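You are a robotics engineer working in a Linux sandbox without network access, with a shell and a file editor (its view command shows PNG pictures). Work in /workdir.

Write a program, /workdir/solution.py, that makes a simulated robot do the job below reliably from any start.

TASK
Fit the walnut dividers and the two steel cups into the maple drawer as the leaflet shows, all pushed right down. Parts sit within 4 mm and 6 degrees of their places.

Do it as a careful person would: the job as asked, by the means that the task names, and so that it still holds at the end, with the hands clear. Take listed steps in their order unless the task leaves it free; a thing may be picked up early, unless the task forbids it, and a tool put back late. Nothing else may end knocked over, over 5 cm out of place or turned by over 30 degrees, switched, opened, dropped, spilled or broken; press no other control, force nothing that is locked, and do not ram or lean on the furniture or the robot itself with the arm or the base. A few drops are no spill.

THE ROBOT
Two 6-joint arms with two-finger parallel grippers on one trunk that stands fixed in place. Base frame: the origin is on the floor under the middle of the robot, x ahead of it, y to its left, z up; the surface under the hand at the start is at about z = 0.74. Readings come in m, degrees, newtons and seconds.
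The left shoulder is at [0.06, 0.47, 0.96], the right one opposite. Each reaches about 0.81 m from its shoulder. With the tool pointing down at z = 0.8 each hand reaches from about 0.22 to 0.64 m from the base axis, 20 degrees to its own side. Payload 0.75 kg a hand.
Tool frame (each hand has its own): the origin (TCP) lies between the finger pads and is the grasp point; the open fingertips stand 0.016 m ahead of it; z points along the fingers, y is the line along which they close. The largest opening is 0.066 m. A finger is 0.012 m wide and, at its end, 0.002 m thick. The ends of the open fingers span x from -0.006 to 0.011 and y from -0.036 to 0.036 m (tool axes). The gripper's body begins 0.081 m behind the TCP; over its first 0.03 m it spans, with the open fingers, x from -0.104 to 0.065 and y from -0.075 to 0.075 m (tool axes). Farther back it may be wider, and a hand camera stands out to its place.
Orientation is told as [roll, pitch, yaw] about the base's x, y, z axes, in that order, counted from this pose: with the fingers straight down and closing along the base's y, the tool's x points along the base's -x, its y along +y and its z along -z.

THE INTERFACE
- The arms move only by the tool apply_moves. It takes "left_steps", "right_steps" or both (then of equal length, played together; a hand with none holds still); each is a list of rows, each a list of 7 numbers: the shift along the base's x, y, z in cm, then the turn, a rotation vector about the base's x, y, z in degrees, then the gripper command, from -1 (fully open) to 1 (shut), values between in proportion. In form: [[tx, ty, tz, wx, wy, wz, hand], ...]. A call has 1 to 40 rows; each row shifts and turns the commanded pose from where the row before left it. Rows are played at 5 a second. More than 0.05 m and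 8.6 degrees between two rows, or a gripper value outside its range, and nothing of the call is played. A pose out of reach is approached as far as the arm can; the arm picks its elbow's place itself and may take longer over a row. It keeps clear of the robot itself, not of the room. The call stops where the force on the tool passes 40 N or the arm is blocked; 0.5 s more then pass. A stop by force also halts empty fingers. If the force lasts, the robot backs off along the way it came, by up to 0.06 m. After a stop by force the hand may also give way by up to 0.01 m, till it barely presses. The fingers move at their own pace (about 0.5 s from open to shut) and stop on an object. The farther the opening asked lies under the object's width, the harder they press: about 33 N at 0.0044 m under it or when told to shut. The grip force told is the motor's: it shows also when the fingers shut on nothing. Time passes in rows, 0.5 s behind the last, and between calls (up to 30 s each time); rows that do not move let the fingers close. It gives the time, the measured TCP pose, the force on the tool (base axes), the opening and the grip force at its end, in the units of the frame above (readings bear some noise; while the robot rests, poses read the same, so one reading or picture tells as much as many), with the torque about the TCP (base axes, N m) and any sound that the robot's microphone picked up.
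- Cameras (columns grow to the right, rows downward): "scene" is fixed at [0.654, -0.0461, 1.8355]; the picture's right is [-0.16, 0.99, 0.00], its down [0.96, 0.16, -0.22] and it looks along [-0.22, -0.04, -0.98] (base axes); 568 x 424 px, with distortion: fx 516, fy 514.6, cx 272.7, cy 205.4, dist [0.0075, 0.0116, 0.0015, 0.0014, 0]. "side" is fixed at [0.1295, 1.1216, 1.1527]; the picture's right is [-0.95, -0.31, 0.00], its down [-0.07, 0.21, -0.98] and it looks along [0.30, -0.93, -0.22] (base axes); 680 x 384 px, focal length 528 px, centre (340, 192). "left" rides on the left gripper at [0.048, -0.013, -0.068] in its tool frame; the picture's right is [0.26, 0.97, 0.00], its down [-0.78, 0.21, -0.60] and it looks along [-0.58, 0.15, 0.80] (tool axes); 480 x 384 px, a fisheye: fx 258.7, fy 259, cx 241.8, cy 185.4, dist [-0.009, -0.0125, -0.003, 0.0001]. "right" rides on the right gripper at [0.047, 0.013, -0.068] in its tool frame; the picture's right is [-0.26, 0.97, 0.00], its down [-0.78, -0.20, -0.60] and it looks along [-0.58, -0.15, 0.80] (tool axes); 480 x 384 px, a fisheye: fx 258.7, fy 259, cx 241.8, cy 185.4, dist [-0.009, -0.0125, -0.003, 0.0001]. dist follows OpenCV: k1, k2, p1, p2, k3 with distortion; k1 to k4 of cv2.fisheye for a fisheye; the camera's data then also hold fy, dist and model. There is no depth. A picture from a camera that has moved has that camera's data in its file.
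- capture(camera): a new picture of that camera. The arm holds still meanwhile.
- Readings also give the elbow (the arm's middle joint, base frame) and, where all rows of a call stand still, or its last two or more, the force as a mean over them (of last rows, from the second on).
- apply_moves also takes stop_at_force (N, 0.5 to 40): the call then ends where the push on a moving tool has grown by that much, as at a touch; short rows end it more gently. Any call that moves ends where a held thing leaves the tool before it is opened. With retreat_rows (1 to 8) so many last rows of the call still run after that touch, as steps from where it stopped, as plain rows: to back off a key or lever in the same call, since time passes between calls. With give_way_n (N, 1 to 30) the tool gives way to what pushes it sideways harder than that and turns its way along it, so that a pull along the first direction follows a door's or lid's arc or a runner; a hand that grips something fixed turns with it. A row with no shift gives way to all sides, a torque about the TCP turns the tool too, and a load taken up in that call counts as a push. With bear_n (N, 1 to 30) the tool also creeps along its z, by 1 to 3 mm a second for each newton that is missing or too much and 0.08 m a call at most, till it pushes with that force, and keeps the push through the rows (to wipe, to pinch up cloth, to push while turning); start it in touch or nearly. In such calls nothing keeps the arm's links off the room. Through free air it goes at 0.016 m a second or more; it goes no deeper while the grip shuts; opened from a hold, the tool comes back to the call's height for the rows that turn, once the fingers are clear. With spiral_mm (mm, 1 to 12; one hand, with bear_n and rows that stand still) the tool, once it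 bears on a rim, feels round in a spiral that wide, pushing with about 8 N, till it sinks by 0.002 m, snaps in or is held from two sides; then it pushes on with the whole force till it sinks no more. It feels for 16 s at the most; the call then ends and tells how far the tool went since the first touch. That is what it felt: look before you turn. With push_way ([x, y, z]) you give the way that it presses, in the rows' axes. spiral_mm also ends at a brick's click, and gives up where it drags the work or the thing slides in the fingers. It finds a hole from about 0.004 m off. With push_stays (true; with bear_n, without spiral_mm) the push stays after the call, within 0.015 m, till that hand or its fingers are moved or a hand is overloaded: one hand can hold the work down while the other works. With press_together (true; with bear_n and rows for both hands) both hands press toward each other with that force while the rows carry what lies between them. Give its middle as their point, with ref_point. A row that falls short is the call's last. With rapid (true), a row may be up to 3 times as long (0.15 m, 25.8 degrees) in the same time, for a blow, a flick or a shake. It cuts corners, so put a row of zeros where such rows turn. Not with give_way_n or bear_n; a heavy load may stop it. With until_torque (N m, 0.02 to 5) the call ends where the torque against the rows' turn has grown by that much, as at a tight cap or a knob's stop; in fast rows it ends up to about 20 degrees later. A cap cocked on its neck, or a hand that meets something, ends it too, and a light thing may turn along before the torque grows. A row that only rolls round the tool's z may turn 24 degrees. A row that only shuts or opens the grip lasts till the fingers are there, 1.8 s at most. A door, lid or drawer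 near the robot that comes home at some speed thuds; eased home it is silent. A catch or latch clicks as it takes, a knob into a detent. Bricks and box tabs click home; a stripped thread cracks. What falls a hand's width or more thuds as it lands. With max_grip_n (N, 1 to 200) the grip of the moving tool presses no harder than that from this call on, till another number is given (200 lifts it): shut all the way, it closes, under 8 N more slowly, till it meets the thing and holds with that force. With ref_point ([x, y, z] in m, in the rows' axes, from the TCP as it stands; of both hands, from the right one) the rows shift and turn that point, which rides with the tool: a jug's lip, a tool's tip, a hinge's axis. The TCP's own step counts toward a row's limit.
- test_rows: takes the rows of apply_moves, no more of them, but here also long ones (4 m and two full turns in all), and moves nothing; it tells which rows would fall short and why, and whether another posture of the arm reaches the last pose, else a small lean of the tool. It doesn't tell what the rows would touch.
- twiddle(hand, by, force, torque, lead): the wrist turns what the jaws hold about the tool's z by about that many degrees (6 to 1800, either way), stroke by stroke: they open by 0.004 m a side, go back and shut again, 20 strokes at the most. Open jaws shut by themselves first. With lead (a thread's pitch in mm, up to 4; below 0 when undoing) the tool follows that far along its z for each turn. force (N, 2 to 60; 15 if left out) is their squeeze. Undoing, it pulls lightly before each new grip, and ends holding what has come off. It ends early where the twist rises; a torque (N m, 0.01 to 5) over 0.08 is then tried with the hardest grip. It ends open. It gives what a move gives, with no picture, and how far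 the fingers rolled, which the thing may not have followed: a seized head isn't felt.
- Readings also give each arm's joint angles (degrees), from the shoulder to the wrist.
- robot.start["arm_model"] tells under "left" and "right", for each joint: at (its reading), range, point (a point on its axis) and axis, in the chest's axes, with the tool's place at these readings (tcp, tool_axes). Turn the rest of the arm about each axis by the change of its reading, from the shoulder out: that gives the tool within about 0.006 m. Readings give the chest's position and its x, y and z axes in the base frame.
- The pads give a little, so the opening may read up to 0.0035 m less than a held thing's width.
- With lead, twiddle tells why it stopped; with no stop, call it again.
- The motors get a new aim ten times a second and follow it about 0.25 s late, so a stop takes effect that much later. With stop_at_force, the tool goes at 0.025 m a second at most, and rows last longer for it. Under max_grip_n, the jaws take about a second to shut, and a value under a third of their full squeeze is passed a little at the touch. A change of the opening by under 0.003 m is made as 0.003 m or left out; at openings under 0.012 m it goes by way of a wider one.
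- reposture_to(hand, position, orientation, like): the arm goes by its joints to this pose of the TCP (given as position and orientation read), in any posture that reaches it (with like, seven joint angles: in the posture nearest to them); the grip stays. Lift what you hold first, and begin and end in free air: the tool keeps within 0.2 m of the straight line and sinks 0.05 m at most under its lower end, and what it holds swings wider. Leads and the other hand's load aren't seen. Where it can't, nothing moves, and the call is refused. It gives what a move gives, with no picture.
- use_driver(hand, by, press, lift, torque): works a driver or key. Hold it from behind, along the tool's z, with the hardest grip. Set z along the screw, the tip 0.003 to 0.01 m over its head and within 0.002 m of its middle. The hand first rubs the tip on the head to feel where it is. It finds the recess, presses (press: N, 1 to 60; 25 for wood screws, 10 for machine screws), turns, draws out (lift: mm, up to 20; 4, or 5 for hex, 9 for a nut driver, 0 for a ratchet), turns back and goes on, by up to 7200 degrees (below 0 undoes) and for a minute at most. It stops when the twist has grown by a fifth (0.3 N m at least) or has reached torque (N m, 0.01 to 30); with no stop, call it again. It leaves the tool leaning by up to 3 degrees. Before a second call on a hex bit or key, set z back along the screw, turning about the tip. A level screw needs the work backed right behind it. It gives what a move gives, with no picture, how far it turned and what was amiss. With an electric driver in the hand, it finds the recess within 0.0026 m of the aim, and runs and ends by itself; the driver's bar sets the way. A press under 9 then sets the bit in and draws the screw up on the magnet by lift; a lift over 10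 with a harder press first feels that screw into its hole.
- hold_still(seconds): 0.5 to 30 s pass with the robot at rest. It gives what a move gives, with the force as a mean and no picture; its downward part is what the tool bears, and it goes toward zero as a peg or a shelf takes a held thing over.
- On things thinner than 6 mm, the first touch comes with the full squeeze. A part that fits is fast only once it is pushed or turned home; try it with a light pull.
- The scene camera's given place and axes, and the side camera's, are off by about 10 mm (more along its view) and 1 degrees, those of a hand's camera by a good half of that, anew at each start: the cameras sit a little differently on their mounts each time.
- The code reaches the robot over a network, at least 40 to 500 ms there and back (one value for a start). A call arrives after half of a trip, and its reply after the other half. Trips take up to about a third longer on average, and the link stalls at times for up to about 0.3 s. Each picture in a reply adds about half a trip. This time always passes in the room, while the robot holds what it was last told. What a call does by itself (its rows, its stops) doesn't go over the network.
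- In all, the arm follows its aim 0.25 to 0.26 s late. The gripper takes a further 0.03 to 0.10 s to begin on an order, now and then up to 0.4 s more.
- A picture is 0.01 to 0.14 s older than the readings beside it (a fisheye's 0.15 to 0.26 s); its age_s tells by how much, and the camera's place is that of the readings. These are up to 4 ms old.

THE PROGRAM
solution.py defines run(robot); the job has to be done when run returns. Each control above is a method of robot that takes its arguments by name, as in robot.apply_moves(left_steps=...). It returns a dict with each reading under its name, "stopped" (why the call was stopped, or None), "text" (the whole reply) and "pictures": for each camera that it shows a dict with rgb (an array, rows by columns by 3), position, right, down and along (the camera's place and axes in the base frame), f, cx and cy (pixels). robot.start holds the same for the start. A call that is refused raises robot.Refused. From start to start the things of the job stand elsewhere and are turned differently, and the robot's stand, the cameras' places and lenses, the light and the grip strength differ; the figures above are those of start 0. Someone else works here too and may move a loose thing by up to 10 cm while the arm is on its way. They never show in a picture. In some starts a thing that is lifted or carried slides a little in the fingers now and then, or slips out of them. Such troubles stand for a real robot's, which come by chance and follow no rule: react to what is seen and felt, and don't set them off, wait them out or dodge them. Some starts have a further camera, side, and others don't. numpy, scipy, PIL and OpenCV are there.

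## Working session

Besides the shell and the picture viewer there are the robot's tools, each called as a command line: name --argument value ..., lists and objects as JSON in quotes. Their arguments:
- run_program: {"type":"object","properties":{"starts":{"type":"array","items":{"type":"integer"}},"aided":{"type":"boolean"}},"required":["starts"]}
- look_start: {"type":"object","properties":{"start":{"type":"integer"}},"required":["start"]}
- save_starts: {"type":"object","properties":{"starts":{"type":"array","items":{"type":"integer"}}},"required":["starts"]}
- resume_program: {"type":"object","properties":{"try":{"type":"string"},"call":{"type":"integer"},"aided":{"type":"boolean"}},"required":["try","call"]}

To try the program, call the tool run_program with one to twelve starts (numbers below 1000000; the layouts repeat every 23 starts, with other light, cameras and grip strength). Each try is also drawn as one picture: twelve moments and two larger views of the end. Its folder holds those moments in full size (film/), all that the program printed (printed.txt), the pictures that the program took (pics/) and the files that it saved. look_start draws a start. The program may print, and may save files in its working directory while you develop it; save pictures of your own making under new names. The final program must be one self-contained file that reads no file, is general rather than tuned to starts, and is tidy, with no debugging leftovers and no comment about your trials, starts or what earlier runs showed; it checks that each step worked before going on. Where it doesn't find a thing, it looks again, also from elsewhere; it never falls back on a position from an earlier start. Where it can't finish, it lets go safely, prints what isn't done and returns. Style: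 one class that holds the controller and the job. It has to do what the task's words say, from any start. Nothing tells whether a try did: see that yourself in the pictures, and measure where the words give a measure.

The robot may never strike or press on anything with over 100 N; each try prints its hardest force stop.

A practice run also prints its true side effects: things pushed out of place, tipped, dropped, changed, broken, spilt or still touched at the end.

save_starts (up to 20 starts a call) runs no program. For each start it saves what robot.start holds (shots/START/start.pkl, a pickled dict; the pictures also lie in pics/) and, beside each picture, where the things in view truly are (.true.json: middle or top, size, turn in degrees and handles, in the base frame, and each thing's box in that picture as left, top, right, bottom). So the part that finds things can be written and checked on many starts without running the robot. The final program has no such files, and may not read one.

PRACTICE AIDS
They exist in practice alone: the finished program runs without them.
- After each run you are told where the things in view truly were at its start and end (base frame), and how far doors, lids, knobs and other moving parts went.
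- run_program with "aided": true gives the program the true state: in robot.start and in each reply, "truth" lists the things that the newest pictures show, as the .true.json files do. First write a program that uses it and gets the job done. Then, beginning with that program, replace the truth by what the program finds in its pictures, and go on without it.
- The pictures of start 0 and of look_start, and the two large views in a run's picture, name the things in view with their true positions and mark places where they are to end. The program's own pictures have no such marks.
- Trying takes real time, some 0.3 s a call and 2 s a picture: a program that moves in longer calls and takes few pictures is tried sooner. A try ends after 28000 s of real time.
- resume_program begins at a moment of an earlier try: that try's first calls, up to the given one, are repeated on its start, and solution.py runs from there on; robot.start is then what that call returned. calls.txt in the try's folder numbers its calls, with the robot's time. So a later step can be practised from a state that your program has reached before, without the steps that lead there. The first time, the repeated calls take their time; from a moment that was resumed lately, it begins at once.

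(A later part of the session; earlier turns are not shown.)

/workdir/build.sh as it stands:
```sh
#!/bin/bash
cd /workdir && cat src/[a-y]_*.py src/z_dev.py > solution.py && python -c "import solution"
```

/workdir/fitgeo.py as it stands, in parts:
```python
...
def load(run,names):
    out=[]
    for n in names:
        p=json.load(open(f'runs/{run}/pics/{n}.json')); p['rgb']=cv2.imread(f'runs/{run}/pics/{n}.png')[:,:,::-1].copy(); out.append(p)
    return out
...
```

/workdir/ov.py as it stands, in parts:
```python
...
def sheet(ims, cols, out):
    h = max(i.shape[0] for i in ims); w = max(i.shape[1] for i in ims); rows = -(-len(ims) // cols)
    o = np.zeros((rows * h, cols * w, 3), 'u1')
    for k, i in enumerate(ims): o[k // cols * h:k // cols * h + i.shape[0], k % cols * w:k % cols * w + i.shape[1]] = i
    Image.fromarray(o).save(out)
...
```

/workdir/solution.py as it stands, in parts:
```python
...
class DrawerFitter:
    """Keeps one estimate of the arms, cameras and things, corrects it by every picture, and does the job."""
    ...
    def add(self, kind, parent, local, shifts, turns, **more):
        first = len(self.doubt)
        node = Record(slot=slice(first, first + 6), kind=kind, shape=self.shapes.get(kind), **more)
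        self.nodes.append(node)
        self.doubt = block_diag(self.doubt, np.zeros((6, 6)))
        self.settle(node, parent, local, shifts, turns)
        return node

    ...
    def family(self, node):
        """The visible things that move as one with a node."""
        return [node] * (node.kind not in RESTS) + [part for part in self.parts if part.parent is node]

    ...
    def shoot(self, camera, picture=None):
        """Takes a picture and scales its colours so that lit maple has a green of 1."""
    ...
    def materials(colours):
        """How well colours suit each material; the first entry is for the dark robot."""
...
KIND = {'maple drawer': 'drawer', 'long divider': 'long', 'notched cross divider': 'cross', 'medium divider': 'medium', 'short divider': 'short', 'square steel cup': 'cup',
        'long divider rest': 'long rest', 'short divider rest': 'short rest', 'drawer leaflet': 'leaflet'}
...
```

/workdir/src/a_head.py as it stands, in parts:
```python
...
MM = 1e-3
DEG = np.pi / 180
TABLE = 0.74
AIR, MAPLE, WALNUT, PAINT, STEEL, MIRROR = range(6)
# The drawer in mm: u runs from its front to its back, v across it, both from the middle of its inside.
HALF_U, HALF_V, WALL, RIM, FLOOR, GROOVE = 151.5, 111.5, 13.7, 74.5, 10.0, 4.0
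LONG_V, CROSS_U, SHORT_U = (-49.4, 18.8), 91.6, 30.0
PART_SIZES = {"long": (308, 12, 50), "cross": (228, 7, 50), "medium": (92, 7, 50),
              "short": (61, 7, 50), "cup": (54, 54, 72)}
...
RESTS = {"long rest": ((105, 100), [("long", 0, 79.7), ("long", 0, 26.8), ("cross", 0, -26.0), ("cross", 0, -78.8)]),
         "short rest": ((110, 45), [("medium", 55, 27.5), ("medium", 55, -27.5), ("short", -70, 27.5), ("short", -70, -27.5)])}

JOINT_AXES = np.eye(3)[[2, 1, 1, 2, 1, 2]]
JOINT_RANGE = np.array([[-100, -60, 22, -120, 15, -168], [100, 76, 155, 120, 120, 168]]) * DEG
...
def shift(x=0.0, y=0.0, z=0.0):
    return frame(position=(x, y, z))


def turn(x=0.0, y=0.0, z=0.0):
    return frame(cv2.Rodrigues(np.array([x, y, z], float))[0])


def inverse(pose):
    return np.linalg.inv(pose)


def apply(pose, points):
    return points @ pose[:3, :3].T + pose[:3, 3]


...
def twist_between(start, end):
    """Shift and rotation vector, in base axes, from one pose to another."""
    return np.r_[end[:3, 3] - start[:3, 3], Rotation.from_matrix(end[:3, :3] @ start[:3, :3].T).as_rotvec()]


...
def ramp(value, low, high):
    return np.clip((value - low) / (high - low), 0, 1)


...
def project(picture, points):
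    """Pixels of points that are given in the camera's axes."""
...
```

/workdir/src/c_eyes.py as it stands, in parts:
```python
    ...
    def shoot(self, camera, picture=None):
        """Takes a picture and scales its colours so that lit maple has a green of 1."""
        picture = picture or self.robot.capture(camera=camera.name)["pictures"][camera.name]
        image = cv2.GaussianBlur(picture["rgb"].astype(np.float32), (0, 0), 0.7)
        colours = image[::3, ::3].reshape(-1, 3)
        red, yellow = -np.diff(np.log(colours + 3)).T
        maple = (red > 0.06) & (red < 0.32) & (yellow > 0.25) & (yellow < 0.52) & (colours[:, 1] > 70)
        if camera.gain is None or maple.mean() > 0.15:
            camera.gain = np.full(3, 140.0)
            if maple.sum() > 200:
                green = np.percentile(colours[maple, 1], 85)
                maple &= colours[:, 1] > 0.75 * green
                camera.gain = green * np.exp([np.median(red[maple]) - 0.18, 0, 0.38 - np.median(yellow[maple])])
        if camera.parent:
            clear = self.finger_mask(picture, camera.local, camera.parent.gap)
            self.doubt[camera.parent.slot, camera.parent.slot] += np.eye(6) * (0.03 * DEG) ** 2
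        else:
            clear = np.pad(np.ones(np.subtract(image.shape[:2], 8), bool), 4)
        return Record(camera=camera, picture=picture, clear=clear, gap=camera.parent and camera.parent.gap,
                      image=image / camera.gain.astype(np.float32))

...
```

View /workdir/tmp/m.png

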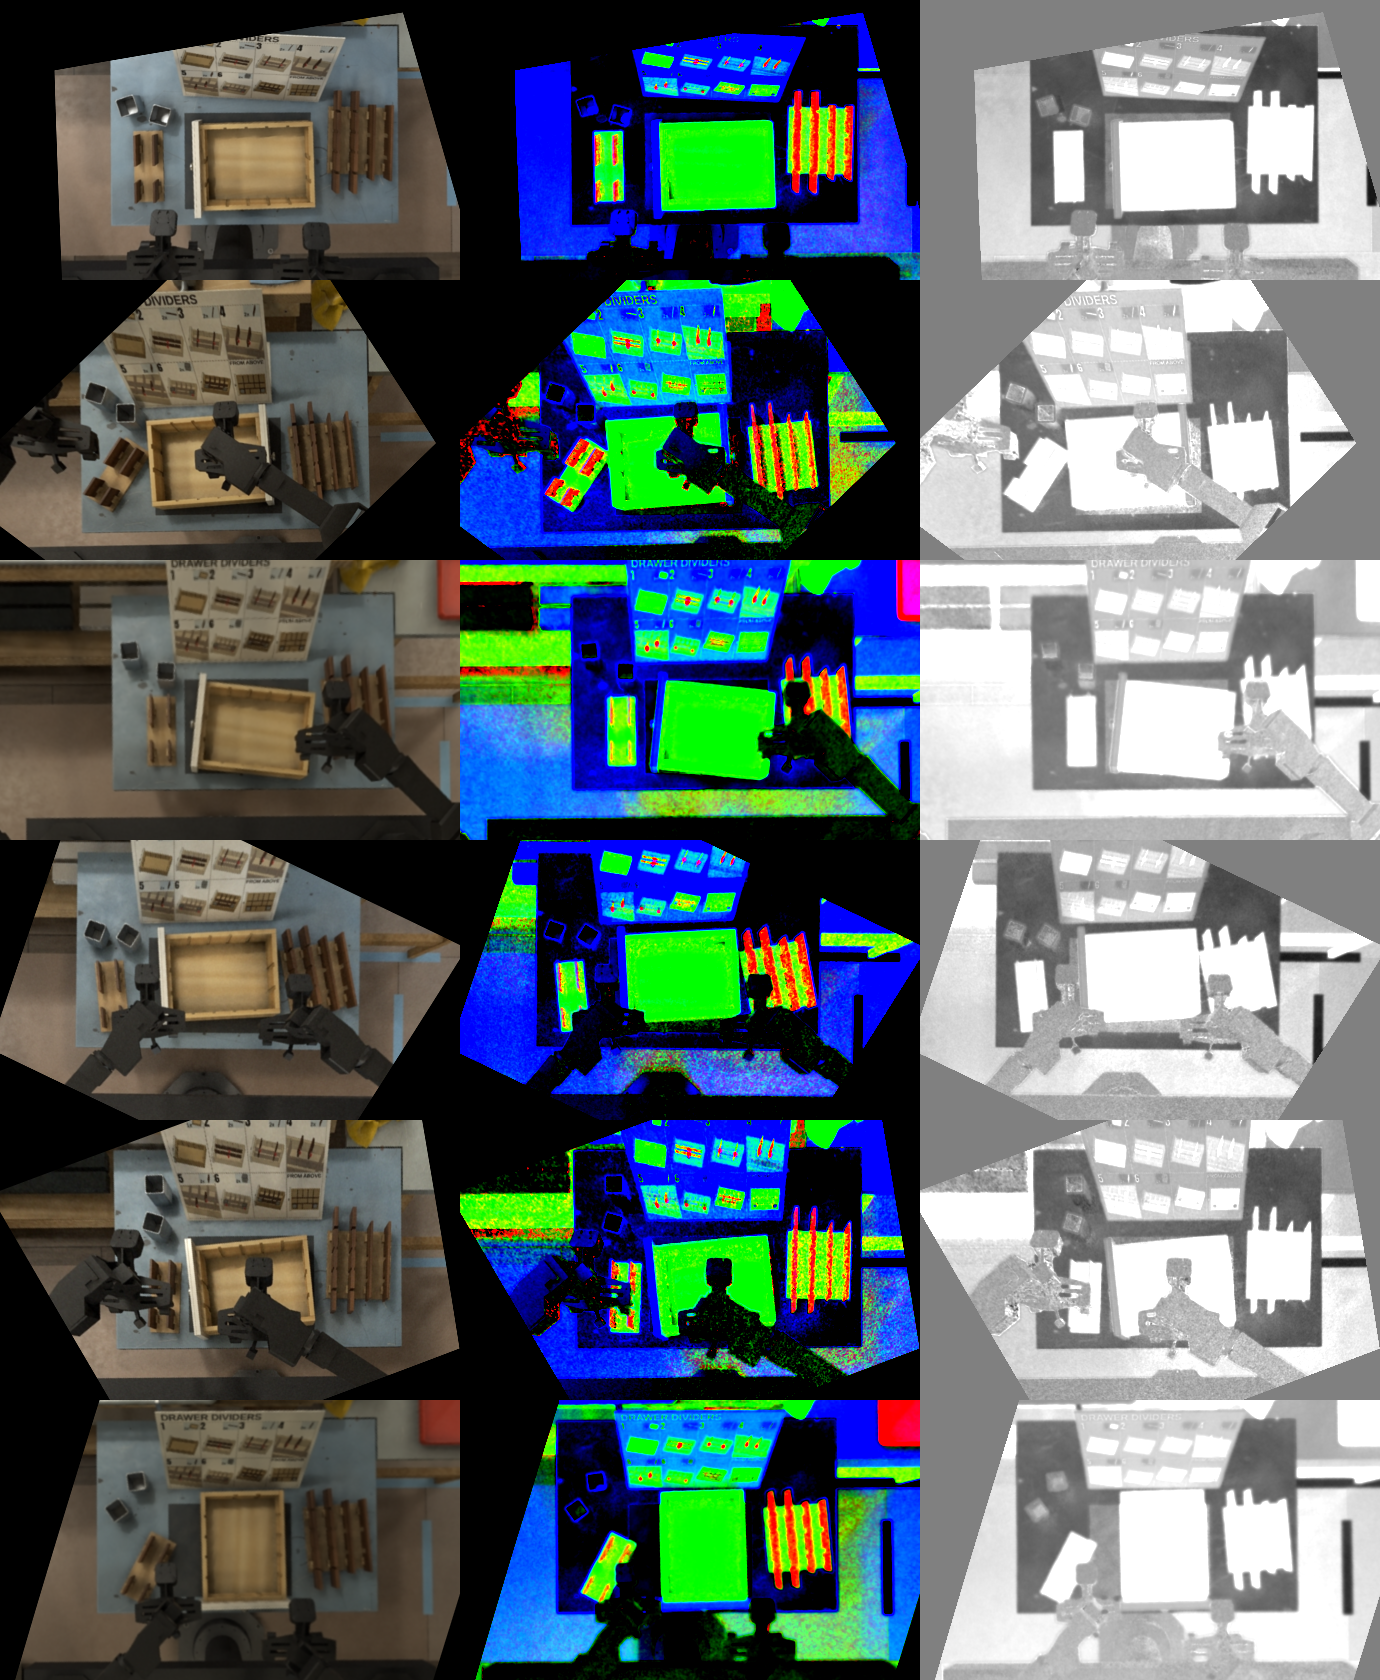

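```bash
cd /workdir && python - <<'E'
import re
p='src/a_head.py'; s=open(p).read()
s=s.replace("151.5, 111.5, 13.7, 74.5, 10.0, 4.0","151.5, 111.5, 13.7, 74.5, 9.0, 4.0")
s=s.replace("[64.5]","[65.5]").replace("64.5,","65.5,")
s=s.replace('''JOINT_AXES =''','''CELL = 3 * MM
CHART = np.stack(np.meshgrid(np.arange(0.12, 0.96, CELL), np.arange(-0.69, 0.69, CELL), [TABLE], indexing="ij"), -1)[:, :, 0]

JOINT_AXES =''',1)
open(p,'w').write(s)
E
cat > src/c_find.py <<'E'

    # Finding: a thing's pattern is slid and turned over the picture, as it looks from straight above.

    def cues(self, shot, height):
        """What a picture shows on the chart's cells at a height in mm, as maps from 0 to 1."""
        points = apply(inverse(shot.camera.pose), CHART + [0, 0, height * MM])
        pixels = project(shot.picture, points).astype(np.float32)
        colours = cv2.remap(shot.image, pixels, None, cv2.INTER_LINEAR)
        seen = cv2.remap(shot.clear.astype(np.uint8), pixels, None, cv2.INTER_NEAREST) * (points[..., 2] > 0)
        suits, logs = self.materials(colours), np.log(colours + 0.025)
        table = ramp(logs[..., 2] - logs[..., 0], 0.03, 0.17)
        ridge = cv2.morphologyEx(logs[..., 1], cv2.MORPH_TOPHAT, np.ones((5, 5), np.uint8))
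        maps = dict(maple=suits[MAPLE] * (1 - suits[WALNUT]), wood=np.maximum(suits[MAPLE], suits[WALNUT]), walnut=suits[WALNUT],
                    paint=suits[PAINT] * (1 - suits[MAPLE]), steel=suits[STEEL] * (1 - table), rim=suits[STEEL] * ramp(ridge, 0.05, 0.6),
                    table=table, thing=1 - table)
        return {name: values * seen for name, values in maps.items()}

    def pattern(self, thing):
        """Layers of cue, height, margin and rectangles (middles and half sizes), in mm, and the turns to try."""
        u, v = HALF_U + WALL, HALF_V + WALL
        if thing.kind == "drawer":
            return [("wood", 70, 18, [(0, 0, u, v)]), ("paint", 95, 18, [(-u - 9, 0, 10, 137)])], range(0, 360, 4)
        if thing.kind == "leaflet":
            return [("thing", 15, 25, [(-75, 0, 20, 210)]), ("paint", 110, 40, [(0, 0, 90, 210)])], range(-40, 41, 4)
        if thing.kind == "cup":
            return [("steel", 55, 20, [(0, 0, 28, 28)]),
                    ("rim", 72, 7, [(26, 0, 2, 27), (-26, 0, 2, 27), (0, 26, 27, 2), (0, -26, 27, 2)])], range(0, 90, 5)
        bars = [(*part.local[:2, 3] / MM, PART_SIZES[part.kind][0] / 2, 7) for part in self.family(thing)]
        return [("walnut", 42, 16, bars), ("wood", 6, 15, [(0, 0, *RESTS[thing.kind][0])] + bars)], range(0, 360, 4)

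    def sightings(self, shot, thing):
        """The few level poses on the table at which a thing's pattern stands out most."""
        layers, yaws = self.pattern(thing)
        maps = [self.cues(shot, height)[cue] for cue, height, _, _ in layers]
        scores = np.ones((len(yaws), *CHART.shape[:2]), np.float32) * self.on_table
        for values, (_, _, margin, rectangles) in zip(maps, layers):
            middles, halves = np.array(rectangles).reshape(-1, 2, 2).transpose(1, 0, 2)
            reach = int((np.linalg.norm(np.abs(middles) + halves, axis=1).max() + margin) * MM / CELL)
            cells = np.moveaxis(np.mgrid[-reach:reach + 1, -reach:reach + 1], 0, -1) * CELL / MM
            for score, yaw in zip(scores, yaws):
                outside = (np.abs((cells @ turn(z=yaw * DEG)[:2, :2])[:, :, None] - middles) - halves).max(3).min(2)
                inside = ramp(outside, 1.5, -1.5)
                band = (1 - inside) * (outside < margin)
                score *= np.maximum(cv2.filter2D(values.astype(np.float32), -1, inside / inside.sum() - band / band.sum()), 0.01)
        poses, least = [], 0.4 * scores.max()
        while len(poses) < 6 and scores.max() > least:
            index, row, column = np.unravel_index(scores.argmax(), scores.shape)
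            poses.append(shift(*CHART[row, column]) @ turn(z=yaws[index] * DEG))
            self.last_scores.append(scores.max())
            scores[np.abs((np.subtract(yaws, yaws[index]) + 180) % 360 - 180) < 100, max(row - 8, 0):row + 9, max(column - 8, 0):column + 9] = 0
        return poses

    def table_top(self, shot):
        """Which cells of the chart lie within the outline of the blue table."""
        blue = cv2.morphologyEx((self.cues(shot, 0)["table"] > 0.6).astype(np.uint8), cv2.MORPH_OPEN, np.ones((3, 3), np.uint8))
        _, labels, stats, _ = cv2.connectedComponentsWithStats(blue)
        areas = stats[1:, cv2.CC_STAT_AREA]
        cells = np.argwhere(np.isin(labels, 1 + np.flatnonzero(areas > 0.15 * areas.max())))
        return cv2.fillConvexPoly(np.zeros_like(blue), cv2.convexHull(cells[:, ::-1].astype(np.int32)), 1) > 0
E
cat > t_find.py <<'E'
import pickle, json, sys, time, numpy as np
from solution import *
for s in [int(a) for a in sys.argv[1:]] or range(23):
    st = pickle.load(open(f'shots/{s}/start.pkl','rb')); th = json.load(open(f'shots/{s}/pics/000_scene.true.json'))['things']
    j = DrawerFitter(Record(start=st)); shot = j.shoot(j.scene, st['pictures']['scene']); j.on_table = j.table_top(shot)
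    P = {}
    for t in th: P.setdefault(KIND.get(t['name']), []).append(shift(*t['centre'][:2], TABLE) @ turn(z=t['yaw'] * DEG))
    out = []; t0 = time.time()
    for kind in ('drawer', 'leaflet', 'long rest', 'short rest', 'cup'):
        thing = j.add(kind, None, np.eye(4), 0, 0)
        if kind in RESTS: j.parts += [j.add(k, thing, shift(x * MM, y * MM, 31 * MM), (1, .4, .2), (.5, .1, .2)) for k, x, y in RESTS[kind][1]]
        j.last_scores = []; ps = j.sightings(shot, thing)
        T = [p @ (shift(.018) if kind == 'drawer' else np.eye(4) if kind == 'cup' else turn(z=np.pi / 2)) for p in P.get(kind, [])]
        o = kind[:2] + ':'
        for p, sc in list(zip(ps, j.last_scores))[:3 if kind == 'cup' else 2]:
            if T:
                t = min(T, key=lambda t: np.linalg.norm(t[:2, 3] - p[:2, 3])); tw = twist_between(t, p); yaw = tw[5] / DEG
                if kind == 'cup': yaw = (yaw + 45) % 90 - 45
                o += '(%.2f %.0f %.0f)' % (sc, np.linalg.norm(tw[:2]) / MM, yaw)
            else: o += '(%.2f ?)' % sc
        out.append(o)
    print(s, '%.0fs' % (time.time() - t0), ' '.join(out), flush=True)
E
./build.sh && python t_find.py
```

```text
0 6s dr:(0.40 8 1)(0.30 52 -91) le:(0.17 ?)(0.16 ?) lo:(0.37 ?)(0.29 ?) sh:(0.64 7 -1)(0.47 7 179) cu:(0.12 8 1)(0.10 8 2)
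1 5s dr:(0.06 387 0)(0.05 386 -4) le:(0.01 243 -35)(0.01 234 13) lo:(0.07 110 1)(0.05 111 1) sh:(0.14 670 -172)(0.14 670 8) cu:(0.00 716 -38)(0.00 601 22)(0.00 718 22)
2 6s dr:(0.51 40 -1)(0.40 15 -1) le:(0.16 ?)(0.14 ?) lo:(0.49 40 -2)(0.39 40 178) sh:(0.58 31 -1)(0.43 31 179) cu:(0.11 30 0)(0.08 27 -1)
3 5s dr:(0.00 642 23)(0.00 642 -145) le:(0.00 ?)(0.00 ?) lo:(0.00 311 -177)(0.00 311 -53) sh:(0.00 899 87)(0.00 899 -93) cu:(0.00 918 12)(0.00 911 12)(0.00 926 7)
4 5s dr:(0.05 592 90)(0.05 567 90) le:(0.01 410 9)(0.01 313 9) lo:(0.02 322 -84)(0.02 324 92) sh:(0.06 898 98)(0.05 903 -74) cu:(0.01 833 40)(0.00 748 -25)(0.00 734 40)
5 5s dr:(0.12 313 92)(0.09 277 92) le:(0.04 ?)(0.04 ?) lo:(0.46 7 1)(0.36 7 177) sh:(0.30 636 -176)(0.30 636 4) cu:(0.01 613 32)(0.01 977 2)(0.00 640 27)
6 6s dr:(0.03 603 87)(0.03 578 95) le:(0.01 478 3)(0.01 543 -1) lo:(0.02 234 -5)(0.02 257 -105) sh:(0.04 833 -142)(0.04 832 38) cu:(0.01 800 5)(0.00 758 0)(0.00 771 30)
7 6s dr:(0.15 351 92)(0.13 441 0) le:(0.03 523 0)(0.03 541 0) lo:(0.48 31 -1)(0.38 28 179) sh:(0.35 719 -178)(0.34 719 2) cu:(0.00 707 3)(0.00 776 28)(0.00 653 -37)
8 6s dr:(0.60 7 0)(0.36 34 0) le:(0.09 12 0)(0.09 571 0) lo:(0.47 5 2)(0.38 3 -178) sh:(0.32 639 -12)(0.31 639 164) cu:(0.09 11 -2)(0.05 527 38)
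9 6s dr:(0.07 583 -96)(0.05 557 -92) le:(0.02 534 -41)(0.01 563 -41) lo:(0.02 296 -84)(0.02 313 -72) sh:(0.04 882 83)(0.04 824 179) cu:(0.00 821 -31)(0.00 848 -26)(0.00 878 -36)
10 6s dr:(0.05 548 -80)(0.04 583 4) le:(0.01 ?)(0.01 ?) lo:(0.02 ?)(0.02 ?) sh:(0.02 ?)(0.01 ?) cu:(0.01 922 3)(0.01 930 3)(0.01 939 3)
11 6s dr:(0.63 18 2)(0.43 19 2) le:(0.12 20 1)(0.11 40 1) lo:(0.09 75 -175)(0.09 75 5) sh:(0.51 25 -0)(0.39 25 180) cu:(0.10 19 3)(0.05 23 -1)(0.04 307 -12)
12 6s dr:(0.03 470 58)(0.02 443 2) le:(0.01 ?)(0.01 ?) lo:(0.00 225 -82)(0.00 157 -94) sh:(0.03 732 -170)(0.02 732 10) cu:(0.00 765 -40)(0.00 730 35)(0.00 595 -35)
13 6s dr:(0.13 75 -2)(0.12 129 -2) le:(0.09 ?)(0.07 ?) lo:(0.18 15 1)(0.15 21 -179) sh:(0.15 699 6)(0.15 699 -174) cu:(0.11 19 -1)(0.06 19 1)
14 6s dr:(0.59 7 -2)(0.45 33 -2) le:(0.16 8 2)(0.13 33 2) lo:(0.38 1 -1)(0.29 5 179) sh:(0.59 14 -1)(0.45 13 179) cu:(0.14 10 3)(0.08 109 -6)(0.07 480 -11)
15 6s dr:(0.55 30 1)(0.34 30 1) le:(0.19 ?)(0.17 ?) lo:(0.40 31 1)(0.29 34 -179) sh:(0.58 31 1)(0.45 31 -179) cu:(0.14 31 3)(0.11 30 -2)
16 6s dr:(0.04 529 0)(0.03 465 64) le:(0.01 ?)(0.01 ?) lo:(0.01 163 -176)(0.01 167 4) sh:(0.01 748 -156)(0.01 748 24) cu:(0.01 734 -41)(0.01 699 44)
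17 6s dr:(0.62 20 2)(0.36 11 -2) le:(0.18 7 1)(0.15 27 1) lo:(0.41 19 -1)(0.32 21 179) sh:(0.42 21 -2)(0.28 18 178) cu:(0.13 17 -3)(0.08 15 1)
18 6s dr:(0.04 597 -4)(0.03 427 132) le:(0.02 583 37)(0.02 588 37) lo:(0.11 73 -179)(0.10 71 1) sh:(0.24 646 174)(0.23 646 -6) cu:(0.01 807 16)(0.01 689 -29)(0.00 659 -19)
19 6s dr:(0.10 367 -175)(0.09 595 -7) le:(0.04 ?)(0.04 ?) lo:(0.45 ?)(0.36 ?) sh:(0.29 674 3)(0.29 674 -177) cu:(0.01 636 12)(0.01 763 17)(0.01 586 -6)
20 6s dr:(0.08 376 87)(0.07 322 -1) le:(0.06 496 -1)(0.04 469 -1) lo:(0.03 135 -6)(0.02 135 178) sh:(0.05 572 172)(0.05 881 80) cu:(0.01 243 10)(0.01 440 5)(0.01 173 5)
21 6s dr:(0.21 374 -178)(0.19 377 178) le:(0.02 585 -6)(0.02 567 -6) lo:(0.49 36 1)(0.39 36 -179) sh:(0.33 684 3)(0.33 684 -177) cu:(0.00 757 18)(0.00 711 23)(0.00 594 -22)
22 6s dr:(0.09 523 179)(0.07 569 87) le:(0.02 ?)(0.01 ?) lo:(0.07 95 0)(0.05 95 -180) sh:(0.04 848 119)(0.04 667 -149) cu:(0.00 997 -18)(0.00 1002 -18)(0.00 984 -3)
```

```bash
cd /workdir && cat > tmp/q.py <<'E'
import pickle, json, numpy as np
from solution import *
from ov import sheet
ims=[]
for s in (1,3,4,6,9,10,12,16,22):
    st = pickle.load(open(f'shots/{s}/start.pkl','rb'))
    j = DrawerFitter(Record(start=st)); shot = j.shoot(j.scene, st['pictures']['scene'])
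    c = j.cues(shot, 0); m = j.table_top(shot)
    ims += [(np.dstack([m*.5, c['walnut'], c['table']])*255).astype('u1')[::-1,::-1]]
sheet(ims,3,'tmp/m.png')
E
python tmp/q.py
```

```text
(no output)
```

View /workdir/tmp/m.png

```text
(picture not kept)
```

```bash
cd /workdir && cat > tmp/q.py <<'E'
import pickle, json, numpy as np
from solution import *
for s in range(23):
    st = pickle.load(open(f'shots/{s}/start.pkl','rb')); th = json.load(open(f'shots/{s}/pics/000_scene.true.json'))['things']
    j = DrawerFitter(Record(start=st)); shot = j.shoot(j.scene, st['pictures']['scene'])
    d = [t for t in th if 'maple' in t['name']][0]
    px = project(shot.picture, apply(inverse(j.scene.pose), CHART)).astype('f4')
    c = cv2.remap(shot.image, px, None, cv2.INTER_LINEAR); l = np.log(c + .025); raw = np.log(c * j.scene.gain + 3)
    near = (np.abs(CHART[..., :2] - d['centre'][:2]).max(2) < .09) & (c[..., 1] > .5)
    mid = (np.abs(CHART[..., :2] - [.55, 0]) < [.25, .42]).all(2) & (c[..., 1] > .3)
    rb = (l[..., 0] - l[..., 2]); q = np.percentile(rb[mid], [5, 12, 20, 30]); tab = mid & (rb < q[2])
    f = lambda v: '%.2f %.2f' % tuple(-np.diff(np.median(v, 0)))
    print(s, 'maple raw', f(raw[near]), 'norm', f(l[near]), 'L%.2f' % np.median(c[near][:,1]), '| table raw', f(raw[tab]), 'norm', f(l[tab]), 'L%.2f' % np.median(c[tab][:,1]), np.round(q, 2).tolist())
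E
python tmp/q.py
```

```text
0 maple raw 0.21 0.42 norm 0.18 0.39 L0.95 | table raw -0.08 -0.00 norm -0.11 -0.04 L0.91 [-0.16, -0.15, -0.13, -0.09]
1 maple raw 0.21 0.48 norm 0.19 0.46 L0.97 | table raw -0.10 0.01 norm -0.12 -0.01 L0.65 [-0.13, -0.1, -0.08, -0.0]
2 maple raw 0.14 0.39 norm 0.17 0.40 L0.95 | table raw -0.14 -0.04 norm -0.11 -0.03 L0.88 [-0.14, -0.13, -0.11, -0.07]
3 maple raw 0.25 0.52 norm 0.21 0.61 L1.10 | table raw -0.05 0.04 norm -0.09 0.13 L0.87 [0.06, 0.07, 0.09, 0.14]
4 maple raw 0.18 0.36 norm 0.18 0.40 L0.98 | table raw -0.10 -0.04 norm -0.11 -0.00 L0.72 [-0.09, -0.07, -0.05, -0.03]
5 maple raw 0.26 0.49 norm 0.18 0.42 L0.99 | table raw -0.01 0.06 norm -0.09 -0.01 L0.75 [-0.11, -0.09, -0.08, -0.06]
6 maple raw 0.27 0.42 norm 0.18 0.40 L0.94 | table raw -0.02 0.02 norm -0.09 -0.00 L0.69 [-0.1, -0.08, -0.06, -0.01]
7 maple raw 0.26 0.48 norm 0.19 0.43 L0.91 | table raw -0.04 0.04 norm -0.10 -0.01 L0.76 [-0.09, -0.06, -0.04, 0.06]
8 maple raw 0.19 0.41 norm 0.18 0.39 L0.96 | table raw -0.09 -0.01 norm -0.09 -0.03 L0.76 [-0.14, -0.12, -0.11, -0.06]
9 maple raw 0.16 0.31 norm 0.17 0.40 L0.96 | table raw -0.11 -0.08 norm -0.10 0.01 L0.72 [-0.08, -0.06, -0.05, -0.01]
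10 maple raw 0.22 0.47 norm 0.18 0.44 L0.81 | table raw -0.05 0.05 norm -0.08 0.02 L0.67 [-0.06, -0.04, -0.02, 0.01]
11 maple raw 0.22 0.48 norm 0.18 0.40 L1.00 | table raw -0.06 0.03 norm -0.10 -0.05 L0.80 [-0.15, -0.13, -0.12, -0.08]
12 maple raw 0.15 0.36 norm 0.18 0.41 L0.95 | table raw -0.13 -0.06 norm -0.11 -0.01 L0.68 [-0.13, -0.1, -0.07, -0.04]
13 maple raw 0.23 0.43 norm 0.19 0.41 L0.97 | table raw -0.06 -0.00 norm -0.10 -0.03 L0.73 [-0.15, -0.12, -0.09, -0.01]
14 maple raw 0.23 0.42 norm 0.18 0.39 L0.94 | table raw -0.06 -0.03 norm -0.10 -0.06 L0.78 [-0.16, -0.14, -0.13, -0.1]
15 maple raw 0.24 0.42 norm 0.19 0.40 L0.94 | table raw -0.07 -0.05 norm -0.13 -0.06 L0.68 [-0.2, -0.17, -0.14, -0.1]
16 maple raw 0.20 0.37 norm 0.19 0.39 L0.89 | table raw -0.10 -0.02 norm -0.11 -0.00 L0.72 [-0.12, -0.09, -0.07, -0.04]
17 maple raw 0.28 0.46 norm 0.19 0.39 L0.92 | table raw -0.00 0.04 norm -0.10 -0.03 L0.84 [-0.14, -0.13, -0.11, -0.05]
18 maple raw 0.21 0.43 norm 0.17 0.39 L0.96 | table raw -0.07 0.02 norm -0.10 -0.02 L0.81 [-0.1, -0.08, -0.07, 0.0]
19 maple raw 0.20 0.40 norm 0.17 0.37 L0.99 | table raw -0.07 0.01 norm -0.10 -0.02 L0.75 [-0.11, -0.09, -0.07, -0.03]
20 maple raw 0.22 0.41 norm 0.17 0.42 L0.94 | table raw -0.05 -0.02 norm -0.10 0.00 L0.79 [-0.12, -0.11, -0.09, -0.07]
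21 maple raw 0.20 0.41 norm 0.18 0.41 L0.87 | table raw -0.09 -0.01 norm -0.10 -0.00 L0.69 [-0.09, -0.07, -0.06, -0.02]
22 maple raw 0.17 0.36 norm 0.19 0.43 L0.71 | table raw -0.11 -0.06 norm -0.09 0.01 L0.66 [-0.09, -0.08, -0.07, -0.04]
```

```bash
cd /workdir && python - <<'E'
p='src/b_model.py'; s=open(p).read()
p2='src/c_eyes.py'; t=open(p2).read()
old=(s if 'maple = (red > 0.06)' in s else t)
a='''        maple = (red > 0.06) & (red < 0.32) & (yellow > 0.25) & (yellow < 0.52) & (colours[:, 1] > 70)
'''
b='''        maple = (red > 0.05) & (red < 0.36) & (yellow > 0.25) & (yellow < 0.66) & (yellow > 1.25 * red) & (colours[:, 1] > 70)
'''
c='''                green = np.percentile(colours[maple, 1], 85)
                maple &= colours[:, 1] > 0.75 * green
'''
d='''                maple &= yellow > np.percentile(yellow[maple], 80) - 0.14
                green = np.percentile(colours[maple, 1], 85)
                maple &= colours[:, 1] > 0.75 * green
'''
assert a in old and c in old
new=old.replace(a,b).replace(c,d)
open(p if old is s else p2,'w').write(new)
p='src/c_find.py'; s=open(p).read()
s=s.replace('''        table = ramp(logs[..., 2] - logs[..., 0], 0.03, 0.17)
''','''        blue = logs[..., 2] - logs[..., 0]
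        table = ramp(blue - np.percentile(blue[(seen > 0) & (colours[..., 1] > 0.3)], 94), -0.19, -0.07)
''')
s=s.replace('''["table"] > 0.6).astype(np.uint8), cv2.MORPH_OPEN, np.ones((3, 3), np.uint8))''','''["table"] > 0.5).astype(np.uint8), cv2.MORPH_OPEN, np.ones((3, 3), np.uint8))''')
open(p,'w').write(s)
E
./build.sh; python tmp/q.py | cut -c1-100; python t_find.py
```

```text
0 maple raw 0.21 0.42 norm 0.18 0.39 L0.95 | table raw -0.08 -0.00 norm -0.11 -0.04 L0.90 [-0.16, -0
1 maple raw 0.21 0.48 norm 0.19 0.46 L0.96 | table raw -0.10 0.01 norm -0.12 -0.02 L0.64 [-0.14, -0.
2 maple raw 0.14 0.39 norm 0.17 0.40 L0.95 | table raw -0.14 -0.04 norm -0.11 -0.03 L0.88 [-0.14, -0
3 maple raw 0.25 0.52 norm 0.18 0.40 L0.96 | table raw -0.05 0.04 norm -0.12 -0.08 L0.77 [-0.18, -0.
4 maple raw 0.18 0.36 norm 0.18 0.40 L0.98 | table raw -0.10 -0.05 norm -0.11 -0.00 L0.72 [-0.09, -0
5 maple raw 0.26 0.49 norm 0.18 0.41 L0.96 | table raw -0.01 0.06 norm -0.09 -0.02 L0.73 [-0.12, -0.
6 maple raw 0.27 0.42 norm 0.18 0.40 L0.94 | table raw -0.02 0.02 norm -0.10 -0.01 L0.69 [-0.11, -0.
7 maple raw 0.26 0.48 norm 0.19 0.43 L0.87 | table raw -0.04 0.04 norm -0.10 -0.01 L0.72 [-0.09, -0.
8 maple raw 0.19 0.41 norm 0.18 0.39 L0.96 | table raw -0.09 -0.01 norm -0.09 -0.04 L0.76 [-0.14, -0
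9 maple raw 0.16 0.31 norm 0.17 0.40 L0.96 | table raw -0.11 -0.08 norm -0.10 0.01 L0.72 [-0.08, -0.
10 maple raw 0.22 0.47 norm 0.18 0.44 L0.79 | table raw -0.05 0.05 norm -0.08 0.02 L0.65 [-0.06, -0.
11 maple raw 0.22 0.48 norm 0.18 0.39 L0.97 | table raw -0.07 0.04 norm -0.11 -0.05 L0.78 [-0.17, -0
12 maple raw 0.15 0.36 norm 0.18 0.41 L0.95 | table raw -0.13 -0.06 norm -0.11 -0.01 L0.68 [-0.13, -
13 maple raw 0.23 0.43 norm 0.19 0.40 L0.96 | table raw -0.06 -0.00 norm -0.10 -0.03 L0.72 [-0.15, -
14 maple raw 0.23 0.42 norm 0.18 0.39 L0.94 | table raw -0.06 -0.02 norm -0.10 -0.06 L0.78 [-0.16, -
15 maple raw 0.24 0.42 norm 0.19 0.40 L0.95 | table raw -0.07 -0.05 norm -0.13 -0.06 L0.68 [-0.2, -0
16 maple raw 0.20 0.37 norm 0.19 0.39 L0.89 | table raw -0.10 -0.02 norm -0.11 -0.00 L0.72 [-0.12, -
17 maple raw 0.28 0.46 norm 0.18 0.38 L0.90 | table raw -0.00 0.04 norm -0.10 -0.04 L0.83 [-0.15, -0
18 maple raw 0.21 0.43 norm 0.17 0.39 L0.96 | table raw -0.07 0.02 norm -0.10 -0.02 L0.81 [-0.1, -0.
19 maple raw 0.20 0.40 norm 0.17 0.37 L0.98 | table raw -0.07 0.01 norm -0.10 -0.02 L0.74 [-0.12, -0
20 maple raw 0.22 0.41 norm 0.17 0.42 L0.93 | table raw -0.05 -0.02 norm -0.10 -0.00 L0.79 [-0.12, -
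21 maple raw 0.20 0.41 norm 0.18 0.41 L0.85 | table raw -0.09 -0.01 norm -0.10 -0.00 L0.67 [-0.09, -
22 maple raw 0.17 0.36 norm 0.19 0.43 L0.71 | table raw -0.11 -0.06 norm -0.09 0.01 L0.66 [-0.09, -0
0 6s dr:(0.40 8 1)(0.31 54 -91) le:(0.21 ?)(0.19 ?) lo:(0.37 ?)(0.29 ?) sh:(0.64 7 -1)(0.47 7 179) cu:(0.19 8 1)(0.11 8 2)
1 5s dr:(0.41 11 0)(0.27 32 0) le:(0.08 30 5)(0.08 8 1) lo:(0.59 4 1)(0.46 4 -179) sh:(0.58 11 -0)(0.43 11 180) cu:(0.07 7 2)(0.05 13 -1)(0.04 520 7)
2 5s dr:(0.51 40 -1)(0.40 15 -1) le:(0.23 ?)(0.21 ?) lo:(0.49 40 -2)(0.39 40 178) sh:(0.58 31 -1)(0.43 31 179) cu:(0.15 30 0)(0.08 27 -1)(0.07 89 35)
3 5s dr:(0.39 21 -1)(0.35 46 -1) le:(0.29 ?)(0.28 ?) lo:(0.33 19 -1)(0.26 22 179) sh:(0.58 22 -1)(0.45 25 179) cu:(0.17 21 -3)(0.10 21 0)
4 5s dr:(0.19 4 2)(0.12 28 -2) le:(0.07 78 5)(0.07 105 5) lo:(0.49 4 -0)(0.43 4 180) sh:(0.34 712 14)(0.33 712 -166) cu:(0.08 7 3)(0.07 8 0)
5 5s dr:(0.45 6 0)(0.32 32 0) le:(0.10 ?)(0.09 ?) lo:(0.46 7 1)(0.36 7 177) sh:(0.56 13 0)(0.41 11 180) cu:(0.22 12 -3)(0.16 12 -5)
6 5s dr:(0.15 274 3)(0.15 72 91) le:(0.10 564 3)(0.09 575 -1) lo:(0.40 0 3)(0.35 0 -177) sh:(0.32 690 -138)(0.31 690 42) cu:(0.19 16 0)(0.09 16 -1)
7 5s dr:(0.28 17 0)(0.18 80 -88) le:(0.06 470 0)(0.06 456 0) lo:(0.48 31 -1)(0.37 28 179) sh:(0.38 13 2)(0.35 719 -178) cu:(0.05 13 -2)(0.05 190 8)(0.03 11 -1)
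8 6s dr:(0.60 7 0)(0.36 34 0) le:(0.19 10 0)(0.16 33 0) lo:(0.47 5 2)(0.38 3 -178) sh:(0.54 8 0)(0.39 8 -180) cu:(0.12 11 -2)(0.08 225 -42)
9 5s dr:(0.20 20 -0)(0.14 45 -4) le:(0.04 90 3)(0.03 76 3) lo:(0.54 17 -0)(0.43 17 -180) sh:(0.44 21 -1)(0.35 668 -9) cu:(0.05 20 -1)(0.05 20 -1)(0.04 497 -26)
10 6s dr:(0.45 15 0)(0.41 12 0) le:(0.06 ?)(0.06 ?) lo:(0.11 ?)(0.10 ?) sh:(0.48 ?)(0.38 ?) cu:(0.05 4 -2)(0.04 1 1)(0.04 482 8)
11 5s dr:(0.64 18 2)(0.44 19 2) le:(0.21 19 1)(0.19 38 1) lo:(0.38 15 1)(0.29 15 -179) sh:(0.51 25 -0)(0.39 25 180) cu:(0.16 19 3)(0.07 23 -1)
12 5s dr:(0.36 6 -2)(0.25 22 -2) le:(0.09 ?)(0.09 ?) lo:(0.48 5 -2)(0.40 5 178) sh:(0.37 10 -2)(0.31 12 178) cu:(0.07 11 0)(0.05 12 2)(0.04 167 22)
13 5s dr:(0.44 16 -2)(0.37 42 -2) le:(0.15 ?)(0.12 ?) lo:(0.18 15 1)(0.16 21 -179) sh:(0.36 17 -2)(0.25 17 178) cu:(0.17 19 1)(0.16 19 -1)
14 5s dr:(0.59 7 -2)(0.45 33 -2) le:(0.24 4 2)(0.20 25 2) lo:(0.39 1 -1)(0.29 5 179) sh:(0.59 14 -1)(0.45 13 179) cu:(0.15 10 3)(0.09 7 -11)(0.07 109 -6)
15 5s dr:(0.55 30 1)(0.34 30 1) le:(0.24 ?)(0.21 ?) lo:(0.40 31 1)(0.29 34 -179) sh:(0.58 31 1)(0.45 31 -179) cu:(0.18 30 -2)(0.16 31 3)
16 5s dr:(0.28 30 0)(0.20 11 0) le:(0.09 ?)(0.06 ?) lo:(0.55 24 -0)(0.46 26 180) sh:(0.42 31 0)(0.36 709 -156) cu:(0.16 32 -1)(0.08 34 -1)
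17 5s dr:(0.63 20 2)(0.36 9 -2) le:(0.27 7 1)(0.22 28 1) lo:(0.41 21 -1)(0.32 21 179) sh:(0.42 21 -2)(0.28 18 178) cu:(0.21 17 -3)(0.11 15 1)
18 5s dr:(0.42 21 0)(0.30 45 0) le:(0.07 24 1)(0.05 49 1) lo:(0.24 19 1)(0.17 42 -179) sh:(0.28 642 -6)(0.27 642 174) cu:(0.09 23 1)
19 5s dr:(0.33 25 1)(0.28 52 1) le:(0.08 ?)(0.07 ?) lo:(0.45 ?)(0.36 ?) sh:(0.29 674 3)(0.29 674 -177) cu:(0.13 17 2)(0.09 20 4)
20 5s dr:(0.33 11 -1)(0.27 34 3) le:(0.10 559 -1)(0.09 532 -1) lo:(0.47 8 2)(0.35 10 -178) sh:(0.64 4 0)(0.48 4 -180) cu:(0.06 9 4)(0.05 8 -5)(0.04 241 10)
21 5s dr:(0.36 28 2)(0.33 31 2) le:(0.08 115 -2)(0.08 568 -2) lo:(0.49 36 1)(0.39 36 -179) sh:(0.33 684 3)(0.33 684 -177) cu:(0.11 24 -2)(0.10 21 0)
22 5s dr:(0.41 17 -1)(0.25 37 3) le:(0.07 ?)(0.06 ?) lo:(0.37 17 0)(0.27 16 -180) sh:(0.51 14 -1)(0.46 17 179) cu:(0.11 17 0)(0.10 17 2)
```

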